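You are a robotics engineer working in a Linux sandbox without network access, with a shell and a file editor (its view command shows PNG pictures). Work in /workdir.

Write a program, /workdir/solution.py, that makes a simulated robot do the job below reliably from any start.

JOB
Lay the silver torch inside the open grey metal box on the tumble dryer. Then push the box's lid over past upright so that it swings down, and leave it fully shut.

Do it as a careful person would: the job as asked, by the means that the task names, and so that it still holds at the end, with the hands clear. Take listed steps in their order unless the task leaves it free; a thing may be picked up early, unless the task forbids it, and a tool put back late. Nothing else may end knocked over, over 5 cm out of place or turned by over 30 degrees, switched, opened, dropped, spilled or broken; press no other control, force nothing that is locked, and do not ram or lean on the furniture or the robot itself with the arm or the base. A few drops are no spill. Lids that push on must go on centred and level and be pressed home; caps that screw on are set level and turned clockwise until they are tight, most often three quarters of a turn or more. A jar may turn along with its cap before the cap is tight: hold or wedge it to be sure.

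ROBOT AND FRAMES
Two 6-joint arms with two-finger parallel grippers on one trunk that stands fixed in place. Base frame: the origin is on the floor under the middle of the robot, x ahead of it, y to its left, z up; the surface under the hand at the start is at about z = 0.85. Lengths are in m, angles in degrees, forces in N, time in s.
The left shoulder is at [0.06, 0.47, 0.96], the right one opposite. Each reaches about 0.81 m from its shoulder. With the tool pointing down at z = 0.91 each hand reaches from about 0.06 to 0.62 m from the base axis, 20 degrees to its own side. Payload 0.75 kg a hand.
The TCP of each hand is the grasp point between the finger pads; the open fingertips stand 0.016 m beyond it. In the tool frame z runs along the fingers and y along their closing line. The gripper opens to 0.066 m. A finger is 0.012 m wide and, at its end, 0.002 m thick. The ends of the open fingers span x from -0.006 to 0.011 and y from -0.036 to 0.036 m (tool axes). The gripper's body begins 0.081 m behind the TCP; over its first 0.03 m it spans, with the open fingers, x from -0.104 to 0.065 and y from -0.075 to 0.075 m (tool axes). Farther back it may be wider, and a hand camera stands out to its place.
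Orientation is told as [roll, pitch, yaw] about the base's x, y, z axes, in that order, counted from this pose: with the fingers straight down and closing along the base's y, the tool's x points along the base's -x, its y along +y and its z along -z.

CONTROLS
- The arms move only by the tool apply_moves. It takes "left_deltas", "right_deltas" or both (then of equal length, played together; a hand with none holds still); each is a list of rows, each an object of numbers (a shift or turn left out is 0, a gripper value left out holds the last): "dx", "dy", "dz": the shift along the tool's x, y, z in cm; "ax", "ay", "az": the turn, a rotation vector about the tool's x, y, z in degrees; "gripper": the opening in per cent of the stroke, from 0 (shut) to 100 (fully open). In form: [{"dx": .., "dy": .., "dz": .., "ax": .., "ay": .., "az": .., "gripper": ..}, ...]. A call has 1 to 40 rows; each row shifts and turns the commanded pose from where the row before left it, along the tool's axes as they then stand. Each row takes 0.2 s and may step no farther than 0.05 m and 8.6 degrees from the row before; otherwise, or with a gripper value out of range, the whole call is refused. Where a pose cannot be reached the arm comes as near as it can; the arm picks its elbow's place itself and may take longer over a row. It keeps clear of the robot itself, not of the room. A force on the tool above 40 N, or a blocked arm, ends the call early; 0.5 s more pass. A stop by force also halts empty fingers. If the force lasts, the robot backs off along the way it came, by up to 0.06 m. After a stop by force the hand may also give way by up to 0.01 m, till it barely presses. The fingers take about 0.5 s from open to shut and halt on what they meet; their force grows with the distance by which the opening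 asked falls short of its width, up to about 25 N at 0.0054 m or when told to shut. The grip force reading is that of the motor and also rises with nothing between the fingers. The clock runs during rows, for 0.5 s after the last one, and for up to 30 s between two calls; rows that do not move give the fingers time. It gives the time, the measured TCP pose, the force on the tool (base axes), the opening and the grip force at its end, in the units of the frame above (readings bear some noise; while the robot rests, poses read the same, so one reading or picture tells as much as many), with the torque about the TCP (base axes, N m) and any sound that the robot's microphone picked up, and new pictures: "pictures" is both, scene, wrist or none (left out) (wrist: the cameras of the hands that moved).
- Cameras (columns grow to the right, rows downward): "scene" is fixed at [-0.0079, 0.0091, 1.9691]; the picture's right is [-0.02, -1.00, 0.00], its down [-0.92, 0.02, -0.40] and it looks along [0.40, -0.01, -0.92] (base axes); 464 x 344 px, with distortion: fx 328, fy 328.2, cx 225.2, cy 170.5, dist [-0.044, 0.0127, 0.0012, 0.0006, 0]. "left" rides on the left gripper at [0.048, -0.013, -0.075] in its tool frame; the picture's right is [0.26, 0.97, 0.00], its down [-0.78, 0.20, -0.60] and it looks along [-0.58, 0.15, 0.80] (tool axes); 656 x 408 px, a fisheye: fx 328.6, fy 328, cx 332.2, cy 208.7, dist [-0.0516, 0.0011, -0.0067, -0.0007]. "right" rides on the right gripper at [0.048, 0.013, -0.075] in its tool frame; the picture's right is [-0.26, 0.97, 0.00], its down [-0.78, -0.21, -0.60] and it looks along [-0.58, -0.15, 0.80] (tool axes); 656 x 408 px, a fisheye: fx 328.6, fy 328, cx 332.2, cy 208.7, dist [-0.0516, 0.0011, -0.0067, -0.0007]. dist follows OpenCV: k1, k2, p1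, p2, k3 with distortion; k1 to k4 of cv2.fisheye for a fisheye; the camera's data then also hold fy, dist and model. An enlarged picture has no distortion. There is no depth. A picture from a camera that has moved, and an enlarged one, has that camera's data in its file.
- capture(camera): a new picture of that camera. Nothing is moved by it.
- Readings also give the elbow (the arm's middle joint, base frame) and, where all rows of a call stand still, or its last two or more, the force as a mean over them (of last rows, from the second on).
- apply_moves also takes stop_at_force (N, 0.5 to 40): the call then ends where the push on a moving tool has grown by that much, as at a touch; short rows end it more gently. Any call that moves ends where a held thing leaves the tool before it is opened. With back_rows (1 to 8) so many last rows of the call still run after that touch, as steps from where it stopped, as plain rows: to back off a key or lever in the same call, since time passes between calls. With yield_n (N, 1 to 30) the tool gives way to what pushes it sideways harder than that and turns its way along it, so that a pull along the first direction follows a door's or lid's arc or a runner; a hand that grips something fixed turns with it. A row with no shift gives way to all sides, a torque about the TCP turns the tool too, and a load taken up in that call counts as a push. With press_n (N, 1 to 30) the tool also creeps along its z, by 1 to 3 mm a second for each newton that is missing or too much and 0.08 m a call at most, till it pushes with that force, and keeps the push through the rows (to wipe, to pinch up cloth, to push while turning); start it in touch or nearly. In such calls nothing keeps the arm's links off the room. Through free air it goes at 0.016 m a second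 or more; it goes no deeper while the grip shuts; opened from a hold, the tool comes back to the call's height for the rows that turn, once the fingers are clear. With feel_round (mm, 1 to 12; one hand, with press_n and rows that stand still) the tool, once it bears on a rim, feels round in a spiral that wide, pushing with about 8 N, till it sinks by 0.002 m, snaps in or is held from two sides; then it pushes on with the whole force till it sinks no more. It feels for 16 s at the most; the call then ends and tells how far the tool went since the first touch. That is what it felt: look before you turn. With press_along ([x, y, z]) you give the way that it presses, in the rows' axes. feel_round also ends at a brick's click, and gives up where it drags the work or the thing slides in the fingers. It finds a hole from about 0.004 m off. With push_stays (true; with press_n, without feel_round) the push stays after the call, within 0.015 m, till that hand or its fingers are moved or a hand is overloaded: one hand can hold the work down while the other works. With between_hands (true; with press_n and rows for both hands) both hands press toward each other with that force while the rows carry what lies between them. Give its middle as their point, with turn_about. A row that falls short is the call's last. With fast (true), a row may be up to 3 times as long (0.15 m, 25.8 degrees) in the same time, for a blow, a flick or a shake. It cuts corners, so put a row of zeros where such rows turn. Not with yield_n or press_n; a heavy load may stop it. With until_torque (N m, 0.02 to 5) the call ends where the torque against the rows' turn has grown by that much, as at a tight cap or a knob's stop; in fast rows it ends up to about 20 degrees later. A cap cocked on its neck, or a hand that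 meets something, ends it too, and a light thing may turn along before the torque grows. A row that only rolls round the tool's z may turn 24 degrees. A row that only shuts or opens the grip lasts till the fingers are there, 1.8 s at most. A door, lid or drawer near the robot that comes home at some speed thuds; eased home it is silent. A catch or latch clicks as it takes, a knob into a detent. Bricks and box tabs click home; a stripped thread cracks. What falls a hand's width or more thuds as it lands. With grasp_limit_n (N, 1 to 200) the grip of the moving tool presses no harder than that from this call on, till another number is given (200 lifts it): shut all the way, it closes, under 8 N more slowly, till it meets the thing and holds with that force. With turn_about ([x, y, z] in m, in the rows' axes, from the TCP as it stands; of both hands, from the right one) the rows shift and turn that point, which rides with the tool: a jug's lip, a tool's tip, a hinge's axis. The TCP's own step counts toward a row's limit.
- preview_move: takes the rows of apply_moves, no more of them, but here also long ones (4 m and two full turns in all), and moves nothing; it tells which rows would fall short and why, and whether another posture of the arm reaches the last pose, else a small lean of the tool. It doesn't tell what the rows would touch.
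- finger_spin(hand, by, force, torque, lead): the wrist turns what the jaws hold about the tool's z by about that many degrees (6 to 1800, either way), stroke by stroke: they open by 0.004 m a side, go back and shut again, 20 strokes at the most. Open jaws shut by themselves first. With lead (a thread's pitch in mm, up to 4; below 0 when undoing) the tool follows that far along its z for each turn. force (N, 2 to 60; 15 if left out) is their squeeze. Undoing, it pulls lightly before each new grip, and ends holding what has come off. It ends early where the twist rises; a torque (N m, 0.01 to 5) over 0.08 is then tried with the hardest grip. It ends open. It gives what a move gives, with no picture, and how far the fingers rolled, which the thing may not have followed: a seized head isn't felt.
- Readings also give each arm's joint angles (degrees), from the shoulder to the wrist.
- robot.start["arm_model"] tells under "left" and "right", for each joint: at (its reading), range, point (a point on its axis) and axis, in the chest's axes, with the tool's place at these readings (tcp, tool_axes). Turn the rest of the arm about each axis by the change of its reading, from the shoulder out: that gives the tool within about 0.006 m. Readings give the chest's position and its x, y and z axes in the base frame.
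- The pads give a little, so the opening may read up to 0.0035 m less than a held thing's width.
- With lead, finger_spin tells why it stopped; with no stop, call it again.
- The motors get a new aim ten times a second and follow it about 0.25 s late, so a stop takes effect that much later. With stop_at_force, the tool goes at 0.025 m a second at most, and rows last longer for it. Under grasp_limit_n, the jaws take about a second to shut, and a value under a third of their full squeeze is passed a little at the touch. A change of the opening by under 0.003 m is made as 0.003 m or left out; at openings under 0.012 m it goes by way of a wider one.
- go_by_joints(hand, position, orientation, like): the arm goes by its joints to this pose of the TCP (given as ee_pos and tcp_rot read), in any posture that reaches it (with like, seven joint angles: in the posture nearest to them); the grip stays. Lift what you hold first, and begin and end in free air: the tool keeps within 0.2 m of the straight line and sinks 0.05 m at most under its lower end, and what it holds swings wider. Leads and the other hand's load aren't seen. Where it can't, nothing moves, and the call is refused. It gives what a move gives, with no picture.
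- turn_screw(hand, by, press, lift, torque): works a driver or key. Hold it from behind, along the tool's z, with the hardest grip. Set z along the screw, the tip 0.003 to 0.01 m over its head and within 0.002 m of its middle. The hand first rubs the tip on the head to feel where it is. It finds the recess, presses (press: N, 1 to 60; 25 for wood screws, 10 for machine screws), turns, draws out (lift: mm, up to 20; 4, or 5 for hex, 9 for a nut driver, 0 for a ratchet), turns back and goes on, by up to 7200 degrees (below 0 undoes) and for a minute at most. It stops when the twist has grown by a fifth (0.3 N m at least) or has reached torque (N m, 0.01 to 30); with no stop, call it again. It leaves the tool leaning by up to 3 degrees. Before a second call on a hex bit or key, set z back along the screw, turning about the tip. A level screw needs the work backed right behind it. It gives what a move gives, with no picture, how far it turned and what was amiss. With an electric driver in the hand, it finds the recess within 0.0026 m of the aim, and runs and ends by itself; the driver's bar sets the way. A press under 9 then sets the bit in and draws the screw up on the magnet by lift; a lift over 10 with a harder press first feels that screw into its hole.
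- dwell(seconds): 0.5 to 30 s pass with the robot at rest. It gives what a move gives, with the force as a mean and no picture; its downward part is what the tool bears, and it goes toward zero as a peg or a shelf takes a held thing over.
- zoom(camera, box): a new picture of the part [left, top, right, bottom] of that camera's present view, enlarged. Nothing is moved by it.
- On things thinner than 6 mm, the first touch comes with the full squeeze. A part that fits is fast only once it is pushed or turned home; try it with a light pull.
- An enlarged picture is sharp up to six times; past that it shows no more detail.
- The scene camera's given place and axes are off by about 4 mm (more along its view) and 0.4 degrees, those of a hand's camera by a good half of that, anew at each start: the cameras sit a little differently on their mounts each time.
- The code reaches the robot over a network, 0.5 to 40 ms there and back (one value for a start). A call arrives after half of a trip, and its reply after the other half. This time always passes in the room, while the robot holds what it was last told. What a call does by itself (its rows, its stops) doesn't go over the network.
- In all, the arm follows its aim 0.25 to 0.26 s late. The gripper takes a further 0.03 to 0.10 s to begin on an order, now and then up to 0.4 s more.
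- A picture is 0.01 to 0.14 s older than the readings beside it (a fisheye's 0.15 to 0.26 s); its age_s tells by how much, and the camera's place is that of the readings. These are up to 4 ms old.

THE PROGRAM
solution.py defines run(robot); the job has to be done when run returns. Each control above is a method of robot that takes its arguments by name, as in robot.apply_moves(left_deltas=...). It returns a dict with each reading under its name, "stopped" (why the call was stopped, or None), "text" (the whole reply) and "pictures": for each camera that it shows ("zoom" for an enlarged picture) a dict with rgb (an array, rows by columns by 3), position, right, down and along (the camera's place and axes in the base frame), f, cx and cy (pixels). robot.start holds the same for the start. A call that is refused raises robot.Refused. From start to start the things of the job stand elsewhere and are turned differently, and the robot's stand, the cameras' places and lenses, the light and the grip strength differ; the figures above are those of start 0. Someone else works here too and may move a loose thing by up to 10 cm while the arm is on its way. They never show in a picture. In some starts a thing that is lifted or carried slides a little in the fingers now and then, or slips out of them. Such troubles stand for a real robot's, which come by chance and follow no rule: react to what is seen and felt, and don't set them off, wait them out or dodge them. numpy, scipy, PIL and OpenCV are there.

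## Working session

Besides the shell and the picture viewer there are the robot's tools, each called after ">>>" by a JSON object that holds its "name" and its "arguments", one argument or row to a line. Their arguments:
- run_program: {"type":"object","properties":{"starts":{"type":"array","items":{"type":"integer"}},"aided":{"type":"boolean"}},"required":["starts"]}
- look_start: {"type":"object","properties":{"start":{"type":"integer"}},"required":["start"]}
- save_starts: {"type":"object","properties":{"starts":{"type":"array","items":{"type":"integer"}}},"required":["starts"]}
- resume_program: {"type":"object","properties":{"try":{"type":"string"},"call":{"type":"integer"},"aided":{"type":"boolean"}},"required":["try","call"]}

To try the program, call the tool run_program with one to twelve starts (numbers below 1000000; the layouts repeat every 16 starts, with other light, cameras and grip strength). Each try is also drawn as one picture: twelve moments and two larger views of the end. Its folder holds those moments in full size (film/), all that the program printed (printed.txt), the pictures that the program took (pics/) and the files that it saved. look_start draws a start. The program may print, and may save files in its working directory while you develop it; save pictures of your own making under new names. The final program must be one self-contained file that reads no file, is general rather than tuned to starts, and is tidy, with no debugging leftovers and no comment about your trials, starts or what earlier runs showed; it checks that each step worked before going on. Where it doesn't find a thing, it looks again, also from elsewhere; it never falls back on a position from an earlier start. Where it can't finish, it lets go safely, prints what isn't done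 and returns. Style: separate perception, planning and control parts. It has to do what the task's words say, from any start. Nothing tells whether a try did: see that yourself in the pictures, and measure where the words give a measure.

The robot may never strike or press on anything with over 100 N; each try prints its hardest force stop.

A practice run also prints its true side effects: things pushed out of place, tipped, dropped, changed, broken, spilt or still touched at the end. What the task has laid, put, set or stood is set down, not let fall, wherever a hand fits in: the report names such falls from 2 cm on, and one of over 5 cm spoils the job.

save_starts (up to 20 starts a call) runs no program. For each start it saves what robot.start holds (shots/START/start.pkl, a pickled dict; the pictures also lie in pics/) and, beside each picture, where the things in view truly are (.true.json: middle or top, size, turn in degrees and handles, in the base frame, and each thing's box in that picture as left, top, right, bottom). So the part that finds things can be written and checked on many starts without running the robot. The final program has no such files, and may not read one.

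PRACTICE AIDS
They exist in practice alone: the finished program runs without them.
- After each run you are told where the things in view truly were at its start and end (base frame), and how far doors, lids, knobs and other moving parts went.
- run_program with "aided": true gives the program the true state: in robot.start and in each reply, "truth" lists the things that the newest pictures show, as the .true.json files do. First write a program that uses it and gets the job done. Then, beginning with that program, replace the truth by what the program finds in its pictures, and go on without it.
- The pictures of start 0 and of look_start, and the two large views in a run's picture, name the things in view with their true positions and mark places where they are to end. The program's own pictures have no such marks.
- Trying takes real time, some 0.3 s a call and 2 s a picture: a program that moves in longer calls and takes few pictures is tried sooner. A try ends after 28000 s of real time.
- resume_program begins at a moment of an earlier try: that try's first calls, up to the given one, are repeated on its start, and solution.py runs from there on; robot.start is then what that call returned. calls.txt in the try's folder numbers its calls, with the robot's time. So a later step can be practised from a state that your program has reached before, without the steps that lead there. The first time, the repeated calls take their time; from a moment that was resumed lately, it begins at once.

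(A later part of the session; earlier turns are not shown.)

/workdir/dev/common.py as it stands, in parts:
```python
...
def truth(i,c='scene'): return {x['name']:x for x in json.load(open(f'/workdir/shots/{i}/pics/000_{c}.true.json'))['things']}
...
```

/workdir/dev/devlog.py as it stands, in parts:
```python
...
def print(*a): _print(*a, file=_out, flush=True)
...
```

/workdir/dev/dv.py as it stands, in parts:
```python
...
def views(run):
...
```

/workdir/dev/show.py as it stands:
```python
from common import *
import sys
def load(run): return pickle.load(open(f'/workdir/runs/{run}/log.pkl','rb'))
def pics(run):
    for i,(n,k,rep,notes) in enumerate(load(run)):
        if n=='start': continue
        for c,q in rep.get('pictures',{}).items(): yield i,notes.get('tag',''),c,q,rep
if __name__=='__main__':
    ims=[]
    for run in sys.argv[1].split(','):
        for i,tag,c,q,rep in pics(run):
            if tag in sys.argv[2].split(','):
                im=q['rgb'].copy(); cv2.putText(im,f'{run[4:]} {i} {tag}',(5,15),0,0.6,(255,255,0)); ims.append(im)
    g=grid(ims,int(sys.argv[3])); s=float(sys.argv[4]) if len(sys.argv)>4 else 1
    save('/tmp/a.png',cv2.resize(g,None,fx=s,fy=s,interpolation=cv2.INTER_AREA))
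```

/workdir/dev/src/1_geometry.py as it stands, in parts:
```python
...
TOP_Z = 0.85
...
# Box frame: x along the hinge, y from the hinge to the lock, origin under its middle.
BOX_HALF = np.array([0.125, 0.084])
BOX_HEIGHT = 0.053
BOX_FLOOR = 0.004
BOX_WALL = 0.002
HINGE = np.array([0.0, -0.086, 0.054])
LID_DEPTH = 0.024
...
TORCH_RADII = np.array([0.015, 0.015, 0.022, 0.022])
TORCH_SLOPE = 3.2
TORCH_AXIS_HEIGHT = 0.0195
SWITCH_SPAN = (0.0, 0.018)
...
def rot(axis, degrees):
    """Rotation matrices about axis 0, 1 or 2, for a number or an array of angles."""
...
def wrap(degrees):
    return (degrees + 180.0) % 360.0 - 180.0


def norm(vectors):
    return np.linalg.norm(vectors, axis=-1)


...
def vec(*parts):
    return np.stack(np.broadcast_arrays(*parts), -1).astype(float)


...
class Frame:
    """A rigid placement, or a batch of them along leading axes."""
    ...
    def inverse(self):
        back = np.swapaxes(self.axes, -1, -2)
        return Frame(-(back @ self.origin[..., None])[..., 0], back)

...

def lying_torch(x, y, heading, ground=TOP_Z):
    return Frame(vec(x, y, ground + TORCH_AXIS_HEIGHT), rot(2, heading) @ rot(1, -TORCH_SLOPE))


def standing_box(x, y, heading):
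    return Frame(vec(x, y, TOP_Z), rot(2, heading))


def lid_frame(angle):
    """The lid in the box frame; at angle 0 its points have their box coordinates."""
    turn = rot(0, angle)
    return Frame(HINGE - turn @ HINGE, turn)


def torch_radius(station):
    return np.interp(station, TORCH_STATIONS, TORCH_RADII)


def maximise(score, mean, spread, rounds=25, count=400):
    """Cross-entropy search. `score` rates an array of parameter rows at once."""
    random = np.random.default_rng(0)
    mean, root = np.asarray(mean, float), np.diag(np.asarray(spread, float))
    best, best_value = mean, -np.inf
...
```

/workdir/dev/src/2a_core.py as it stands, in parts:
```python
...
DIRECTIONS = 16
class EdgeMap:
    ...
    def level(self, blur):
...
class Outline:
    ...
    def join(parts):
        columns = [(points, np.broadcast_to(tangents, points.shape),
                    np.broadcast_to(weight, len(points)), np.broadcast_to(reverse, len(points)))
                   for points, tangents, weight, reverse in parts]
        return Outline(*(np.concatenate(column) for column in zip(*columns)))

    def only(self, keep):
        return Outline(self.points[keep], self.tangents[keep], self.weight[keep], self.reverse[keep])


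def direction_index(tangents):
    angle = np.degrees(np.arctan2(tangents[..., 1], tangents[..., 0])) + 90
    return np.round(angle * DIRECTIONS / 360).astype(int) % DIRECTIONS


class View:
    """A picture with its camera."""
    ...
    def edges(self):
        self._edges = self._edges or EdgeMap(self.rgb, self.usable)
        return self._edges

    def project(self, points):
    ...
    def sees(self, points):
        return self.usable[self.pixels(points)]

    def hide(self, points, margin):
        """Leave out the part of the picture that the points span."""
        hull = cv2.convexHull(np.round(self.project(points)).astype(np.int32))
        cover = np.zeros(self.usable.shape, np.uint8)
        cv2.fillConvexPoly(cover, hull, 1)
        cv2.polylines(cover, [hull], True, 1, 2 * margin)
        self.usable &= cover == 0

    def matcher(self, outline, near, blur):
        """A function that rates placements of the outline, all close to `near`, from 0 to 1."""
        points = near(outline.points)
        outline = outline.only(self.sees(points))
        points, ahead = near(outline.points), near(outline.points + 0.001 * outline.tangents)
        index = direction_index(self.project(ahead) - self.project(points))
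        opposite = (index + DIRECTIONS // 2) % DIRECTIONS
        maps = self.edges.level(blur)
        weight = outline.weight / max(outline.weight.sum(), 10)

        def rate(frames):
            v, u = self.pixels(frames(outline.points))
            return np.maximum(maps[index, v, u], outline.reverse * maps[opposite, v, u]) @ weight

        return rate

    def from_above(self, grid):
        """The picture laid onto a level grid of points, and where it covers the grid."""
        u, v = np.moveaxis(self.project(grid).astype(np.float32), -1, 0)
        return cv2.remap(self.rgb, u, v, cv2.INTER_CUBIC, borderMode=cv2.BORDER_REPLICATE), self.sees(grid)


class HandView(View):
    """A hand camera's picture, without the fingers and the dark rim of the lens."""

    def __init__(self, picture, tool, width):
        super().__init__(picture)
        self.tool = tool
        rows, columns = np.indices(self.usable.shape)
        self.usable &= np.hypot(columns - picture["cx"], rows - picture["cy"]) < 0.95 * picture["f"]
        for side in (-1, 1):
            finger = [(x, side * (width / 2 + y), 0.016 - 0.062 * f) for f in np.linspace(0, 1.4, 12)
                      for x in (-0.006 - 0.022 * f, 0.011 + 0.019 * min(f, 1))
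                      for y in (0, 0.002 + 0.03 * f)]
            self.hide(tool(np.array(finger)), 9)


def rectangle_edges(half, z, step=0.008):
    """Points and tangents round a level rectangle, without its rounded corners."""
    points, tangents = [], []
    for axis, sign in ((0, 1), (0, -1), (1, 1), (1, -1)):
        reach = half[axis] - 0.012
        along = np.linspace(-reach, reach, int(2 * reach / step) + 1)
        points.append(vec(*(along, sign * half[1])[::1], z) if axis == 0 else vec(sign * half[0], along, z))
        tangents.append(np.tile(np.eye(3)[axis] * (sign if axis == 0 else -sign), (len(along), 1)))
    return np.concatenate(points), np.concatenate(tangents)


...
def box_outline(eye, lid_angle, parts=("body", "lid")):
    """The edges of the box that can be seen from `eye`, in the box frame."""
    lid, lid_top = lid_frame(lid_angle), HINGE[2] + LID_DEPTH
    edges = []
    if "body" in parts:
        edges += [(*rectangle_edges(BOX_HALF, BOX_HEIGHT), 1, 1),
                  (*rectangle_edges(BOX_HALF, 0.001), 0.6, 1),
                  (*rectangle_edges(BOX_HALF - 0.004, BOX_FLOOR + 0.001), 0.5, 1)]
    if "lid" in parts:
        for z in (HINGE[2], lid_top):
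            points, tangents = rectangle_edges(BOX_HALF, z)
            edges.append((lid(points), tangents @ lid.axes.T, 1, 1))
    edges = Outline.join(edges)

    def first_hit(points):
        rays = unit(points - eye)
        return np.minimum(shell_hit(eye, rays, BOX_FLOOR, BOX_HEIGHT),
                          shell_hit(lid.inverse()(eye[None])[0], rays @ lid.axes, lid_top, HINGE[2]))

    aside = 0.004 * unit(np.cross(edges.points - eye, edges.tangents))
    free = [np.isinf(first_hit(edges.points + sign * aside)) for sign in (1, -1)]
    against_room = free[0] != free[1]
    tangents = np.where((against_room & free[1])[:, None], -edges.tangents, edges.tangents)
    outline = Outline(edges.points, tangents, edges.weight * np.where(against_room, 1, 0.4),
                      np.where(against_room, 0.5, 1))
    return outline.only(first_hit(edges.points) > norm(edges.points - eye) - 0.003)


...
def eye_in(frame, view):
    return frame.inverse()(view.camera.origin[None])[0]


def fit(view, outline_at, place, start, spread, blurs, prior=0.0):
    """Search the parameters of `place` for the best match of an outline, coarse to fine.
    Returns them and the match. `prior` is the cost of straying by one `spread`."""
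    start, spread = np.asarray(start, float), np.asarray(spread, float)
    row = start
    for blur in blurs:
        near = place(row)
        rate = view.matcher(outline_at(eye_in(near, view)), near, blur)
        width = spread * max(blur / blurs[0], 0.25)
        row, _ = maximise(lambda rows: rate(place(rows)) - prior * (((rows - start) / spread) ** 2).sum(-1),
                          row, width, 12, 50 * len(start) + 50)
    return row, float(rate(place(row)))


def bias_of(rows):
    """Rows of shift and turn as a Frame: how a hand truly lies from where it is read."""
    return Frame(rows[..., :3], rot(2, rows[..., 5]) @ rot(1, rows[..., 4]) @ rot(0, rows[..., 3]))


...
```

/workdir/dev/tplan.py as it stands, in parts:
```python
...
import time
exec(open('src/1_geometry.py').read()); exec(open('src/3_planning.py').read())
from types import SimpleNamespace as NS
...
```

View /tmp/a.png

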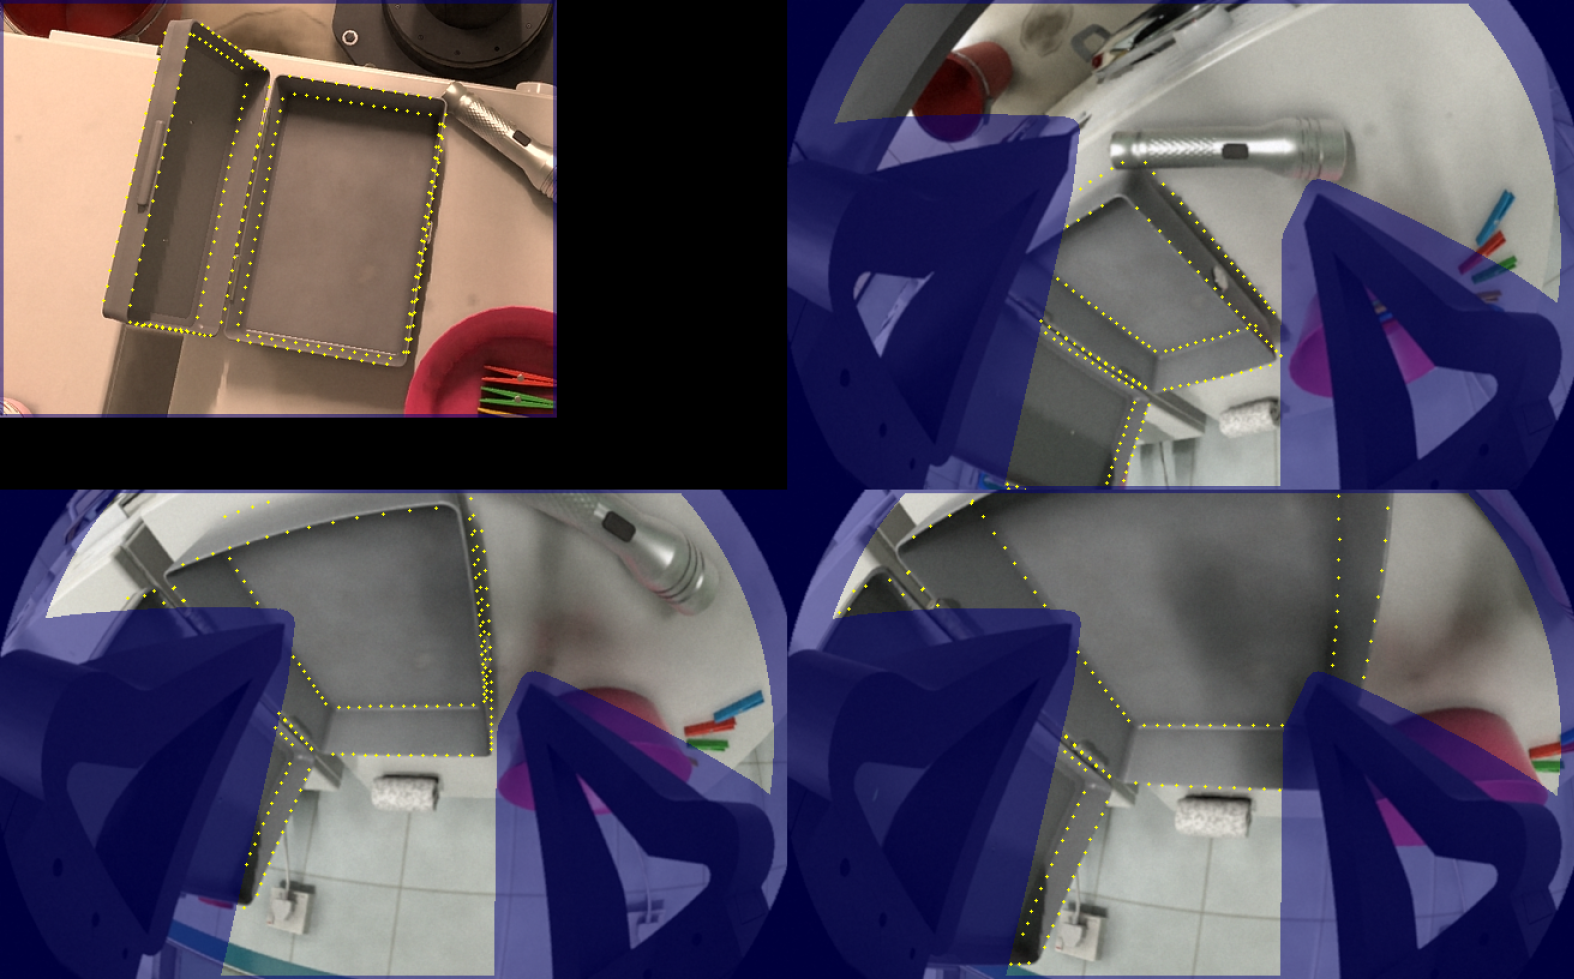

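```bash
cd /workdir/dev; python - <<'E'
s=open('src/1_geometry.py').read()
s=s.replace("BOX_HALF = np.array([0.125, 0.084])\nBOX_HEIGHT = 0.053","BOX_HALF = np.array([0.124, 0.0845])\nBOX_HEIGHT = 0.0525").replace("HINGE = np.array([0.0, -0.086, 0.054])","HINGE = np.array([0.0, -0.0855, 0.0535])")
a=s.index('def lying_torch'); b=s.index('def standing_box')
s=s[:a]+'''def lying_torch(x, y, heading, ground=TOP_Z):
    return Frame(vec(x, y, ground + TORCH_AXIS_HEIGHT), rot(2, heading) @ rot(1, -TORCH_SLOPE))


def resting_torch(x, y, heading, box):
    """The torch at this place, borne by the top, the box's floor or the box's rim."""
    stations = np.linspace(-0.081, 0.081, 55)
    local = (box.inverse() @ lying_torch(x, y, heading))(vec(stations, 0, 0))
    inward = (BOX_HALF - np.abs(local[:, :2])).min(-1)
    ground = np.where(inward > 0, BOX_FLOOR, 0.0)
    if inward.max() > 0.008 and inward.min() < -0.004:
        ground[np.abs(inward) < 0.003] = BOX_HEIGHT
    height = TOP_Z + ground + torch_radius(stations)
    tail, head = np.ix_(np.flatnonzero(stations < TORCH_BALANCE), np.flatnonzero(stations > TORCH_BALANCE))
    slope = (height[head] - height[tail]) / (stations[head] - stations[tail])
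    middle = height[tail] - slope * stations[tail]
    best = np.unravel_index((middle + slope * TORCH_BALANCE).argmax(), slope.shape)
    rise = np.degrees(np.arctan(slope[best]))
    return Frame(vec(x, y, middle[best]), rot(2, heading) @ rot(1, -rise))


'''+s[b:]
s=s.replace("TORCH_SLOPE = 3.2\n","TORCH_BALANCE = 0.01\nTORCH_SLOPE = 3.2\n")
open('src/1_geometry.py','w').write(s)

s=open('src/2a_core.py').read()
s=s.replace("(*rectangle_edges(BOX_HALF, 0.001), 0.6, 1)","(*rectangle_edges(BOX_HALF - 0.002, 0.001), 0.25, 1)")
s=s.replace("(*rectangle_edges(BOX_HALF - 0.004, BOX_FLOOR + 0.001), 0.5, 1)]","(*rectangle_edges(BOX_HALF - 0.005, BOX_FLOOR), 0.8, 1)]")
s=s.replace("edges += [(*rectangle_edges(BOX_HALF, BOX_HEIGHT), 1, 1),","edges += [(*rectangle_edges(BOX_HALF, BOX_HEIGHT), 1.3, 1),")
s=s.replace("vec(*(along, sign * half[1])[::1], z)","vec(along, sign * half[1], z)")
a=s.index('    def from_above'); b=s.index('class HandView')
s=s[:a]+'''    def from_above(self, centre, half, cell):
        """The level area round `centre` as a camera in the same place would see it, if it
        looked straight down. A thing then keeps its look wherever it lies in the area."""
        x, y = (np.arange(c + h, c - h, -cell) for c, h in zip(centre, half))
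        grid = vec(x[:, None], y, centre[2])
        u, v = np.moveaxis(self.project(grid).astype(np.float32), -1, 0)
        rgb = cv2.remap(self.rgb, u, v, cv2.INTER_CUBIC, borderMode=cv2.BORDER_REPLICATE)
        eye = self.camera.origin
        plan = View({"rgb": rgb, "position": eye, "right": (0, -1, 0), "down": (-1, 0, 0),
                     "along": (0, 0, -1), "f": (eye[2] - centre[2]) / cell,
                     "cx": (y[0] - eye[1]) / cell, "cy": (x[0] - eye[0]) / cell})
        plan.usable &= self.sees(grid)
        return plan, grid


'''+s[b:]
a=s.index('        for side in (-1, 1):\n            finger'); b=s.index('def rectangle_edges')
s=s[:a]+'''        fingers = np.zeros(self.usable.shape, bool)
        for side in (-1, 1):
            finger = [(x, side * (width / 2 + y), 0.016 - 0.062 * f) for f in np.linspace(0, 1.4, 12)
                      for x in (-0.006 - 0.022 * f, 0.011 + 0.019 * min(f, 1))
                      for y in (0, 0.002 + 0.03 * f)]
            fingers |= self.cover(tool(np.array(finger)), 9)
        grey = cv2.GaussianBlur(self.rgb.mean(-1), (0, 0), 1.5)
        black = fingers & (grey < 1.5 * np.percentile(grey[fingers & self.usable], 35) + 6)
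        self.usable &= cv2.dilate(black.astype(np.uint8), np.ones((11, 11))) == 0


'''+s[b:]
a=s.index('    def hide'); b=s.index('    def matcher')
s=s[:a]+'''    def cover(self, points, margin):
        """The part of the picture that the points span."""
        hull = cv2.convexHull(np.round(self.project(points)).astype(np.int32))
        cover = np.zeros(self.usable.shape, np.uint8)
        cv2.fillConvexPoly(cover, hull, 1)
        cv2.polylines(cover, [hull], True, 1, 2 * margin)
        return cover > 0

'''+s[b:]
a=s.index('def fit(view'); b=s.index('def bias_of')
s=s[:a]+'''def fit(views, outline_at, place, start, spread, blurs, prior=0.0):
    """Search, coarse to fine, for the parameters with which `place(view, rows)` makes an
    outline match the views. Returns them and the match. `prior` is the cost of straying
    from `start` by one `spread`."""
    start, spread = np.asarray(start, float), np.asarray(spread, float)
    row = start
    for blur in blurs:
        nears = [place(view, row) for view in views]
        rates = [view.matcher(outline_at(eye_in(near, view)), near, blur)
                 for view, near in zip(views, nears)]

        def match(rows):
            return np.mean([rate(place(view, rows)) for view, rate in zip(views, rates)], 0)

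        row, _ = maximise(lambda rows: match(rows) - prior * (((rows - start) / spread) ** 2).sum(-1),
                          row, spread * max(blur / blurs[0], 0.25), 14, 50 * len(start) + 50)
    return row, float(match(row))


def sweep(view, outline_at, place, centre, half, cell, count):
    """Try `place(x, y, heading)` all over an area. Returns the best few x, y, heading."""
    plan, grid = view.from_above(centre, half, cell)
    height, width = plan.usable.shape
    pad = int(0.3 / cell)
    maps = np.pad(plan.edges.level(1.6), ((0, 0), (pad, pad), (pad, pad)))
    middle = plan.project(np.asarray(centre))
    best, best_heading = np.full((height, width), -np.inf), np.zeros((height, width))
    for heading in range(-180, 180, 5):
        frame = place(centre[0], centre[1], heading)
        outline = outline_at(eye_in(frame, plan)).only(slice(None, None, 2))
        pixels = plan.project(frame(outline.points))
        index = direction_index(plan.project(frame(outline.points + 0.001 * outline.tangents)) - pixels)
        corners = np.clip(np.round(pixels - middle).astype(int) + pad, 0, 2 * pad)
        total = np.zeros((height, width), np.float32)
        for (u, v), k, weight, reverse in zip(corners, index, outline.weight, outline.reverse):
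            window = maps[:, v:v + height, u:u + width]
            opposite = window[(k + DIRECTIONS // 2) % DIRECTIONS]
            total += float(weight) * np.maximum(window[k], float(reverse) * opposite)
        total /= outline.weight.sum()
        best_heading[total > best] = heading
        best = np.maximum(best, total)
    found = []
    for _ in range(count):
        at = np.unravel_index(best.argmax(), best.shape)
        found.append(np.array([*grid[at][:2], best_heading[at]]))
        best[norm(grid - grid[at]) < 0.025] = -np.inf
    return found


'''+s[b:]
open('src/2a_core.py','w').write(s)
E
cat > t3.py <<'E'
from dv import *
import sys
def scenes():
    for i in range(16):
        T=truth(i); yield i,View(start(i)['pictures']['scene']),dict(box=standing_box(*T['cash box']['top'][:2],T['cash box']['yaw']-180),torch=lying_torch(*T['torch']['centre'][:2],T['torch']['yaw']))
    for s in (16,18,20,22,25,29,30,31):
        for tag,v,T in views(f'005_start{s}'):
            if tag=='wide': yield s,v,T
def err(r,f): return '(%d,%d,%d)'%(*(1000*(r[:2]-f.origin[:2])),wrap(r[2]-f.heading))
for i,v,T in scenes():
    t0=time.time()
    bo=lambda e:box_outline(e,105)
    c=sweep(v,bo,standing_box,(0.52,0,0.903),(0.42,0.55),0.005,3)
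    r=[fit([v],bo,lambda v,r:standing_box(*r.T),x,(.006,.006,3),(2,1)) for x in c]
    t1=time.time()
    c=sweep(v,torch_outline,lying_torch,(0.52,0.1,0.87),(0.38,0.5),0.0025,3)
    q=[fit([v],torch_outline,lambda v,r:lying_torch(*r.T),x,(.004,.004,3),(1.5,0.8)) for x in c]
    print(i,'B',' '.join(err(a,T['box'])+'%.2f'%m for a,m in r[:2]),'| T',' '.join(err(a,T['torch'])+'%.2f'%m for a,m in q),'%.1f %.1f'%(t1-t0,time.time()-t1))
E
python t3.py
```

```text
0 B (23,5,0)0.43 (23,5,0)0.43 | T (-178,-75,-170)0.25 (-139,-34,-174)0.26 (-162,-125,-164)0.18 1.7 1.7
1 B (-3,-7,0)0.37 (-3,-7,0)0.37 | T (-3,-8,0)0.38 (-48,-340,-126)0.32 (18,-509,-42)0.26 1.8 2.1
2 B (10,-3,0)0.41 (10,-3,0)0.41 | T (10,-7,1)0.37 (-45,-282,-157)0.35 (-270,76,-159)0.38 2.1 2.3
3 B (4,0,0)0.37 (45,0,0)0.31 | T (-87,-239,23)0.37 (23,1,-1)0.34 (-26,-408,111)0.30 2.1 2.3
4 B (2,4,0)0.40 (3,5,0)0.40 | T (-67,-34,-152)0.28 (-1,-151,-146)0.28 (15,12,0)0.30 2.4 2.5
5 B (0,-3,0)0.45 (0,-3,0)0.45 | T (493,-32,169)0.32 (494,-281,-9)0.33 (-155,318,-15)0.24 2.3 2.5
6 B (-4,0,0)0.43 (-255,-1,89)0.41 | T (-47,-319,58)0.41 (-93,-320,56)0.36 (-277,77,50)0.29 2.3 2.4
7 B (-13,5,0)0.40 (-13,5,0)0.40 | T (-11,2,-2)0.36 (-47,-233,-108)0.37 (10,7,1)0.33 2.2 2.2
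8 B (-4,-5,0)0.42 (39,-4,0)0.30 | T (-12,-201,-137)0.37 (-4,-6,0)0.28 (-12,-201,-137)0.37 2.3 2.1
9 B (-1,8,0)0.40 (-1,8,0)0.40 | T (-13,-305,-179)0.36 (-3,7,0)0.40 (20,6,-172)0.28 2.4 2.5
10 B (15,0,0)0.37 (16,0,0)0.37 | T (-140,3,-29)0.33 (-141,-90,-22)0.30 (7,1,1)0.39 1.8 2.4
11 B (-5,-3,0)0.44 (-5,-3,0)0.44 | T (-36,-180,-80)0.32 (-269,295,-79)0.29 (-270,276,-80)0.26 1.7 2.1
12 B (-8,-2,0)0.42 (-8,-2,0)0.42 | T (-74,-171,-50)0.35 (-6,-2,0)0.29 (-100,-174,129)0.30 3.1 2.9
13 B (0,-10,0)0.41 (86,-51,-90)0.26 | T (-17,-200,-107)0.39 (-18,-235,-107)0.28 (-56,269,-8)0.16 2.8 3.1
14 B (3,-4,0)0.44 (3,-4,0)0.44 | T (-44,-155,-111)0.34 (-41,-346,166)0.28 (-275,259,74)0.32 2.7 3.1
15 B (-13,5,0)0.40 (-13,5,0)0.40 | T (-55,-181,92)0.33 (-292,-439,102)0.25 (-287,-440,98)0.28 2.7 3.2
16 B (14,-4,0)0.35 (1,-4,0)0.38 | T (9,2,0)0.31 (-156,-75,5)0.30 (-157,-100,-169)0.30 2.6 3.1
18 B (0,2,0)0.47 (0,2,0)0.47 | T (-2,0,1)0.38 (-141,-62,30)0.28 (188,-260,15)0.23 2.4 3.4
20 B (-2,9,0)0.43 (35,9,0)0.25 | T (-17,-145,28)0.24 (-8,-115,38)0.20 (17,18,-1)0.28 2.5 2.3
22 B (0,-5,0)0.47 (0,-5,0)0.47 | T (75,-493,-33)0.31 (-46,-324,50)0.28 (0,-5,0)0.39 2.3 3.0
25 B (21,3,0)0.37 (3,3,0)0.42 | T (-107,-175,2)0.34 (-109,-153,167)0.32 (2,0,0)0.40 2.3 2.9
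29 B (3,-7,0)0.41 (84,-50,-88)0.21 | T (-16,-206,-104)0.25 (46,-391,171)0.20 (-202,167,81)0.16 2.3 2.5
30 B (-9,-4,0)0.46 (-9,-4,0)0.46 | T (-61,-161,-109)0.27 (-189,88,162)0.33 (-10,-7,1)0.29 2.1 2.6
31 B (0,1,0)0.46 (0,1,0)0.46 | T (-40,-184,-79)0.27 (26,2,0)0.31 (6,-343,173)0.14 2.2 3.6
```

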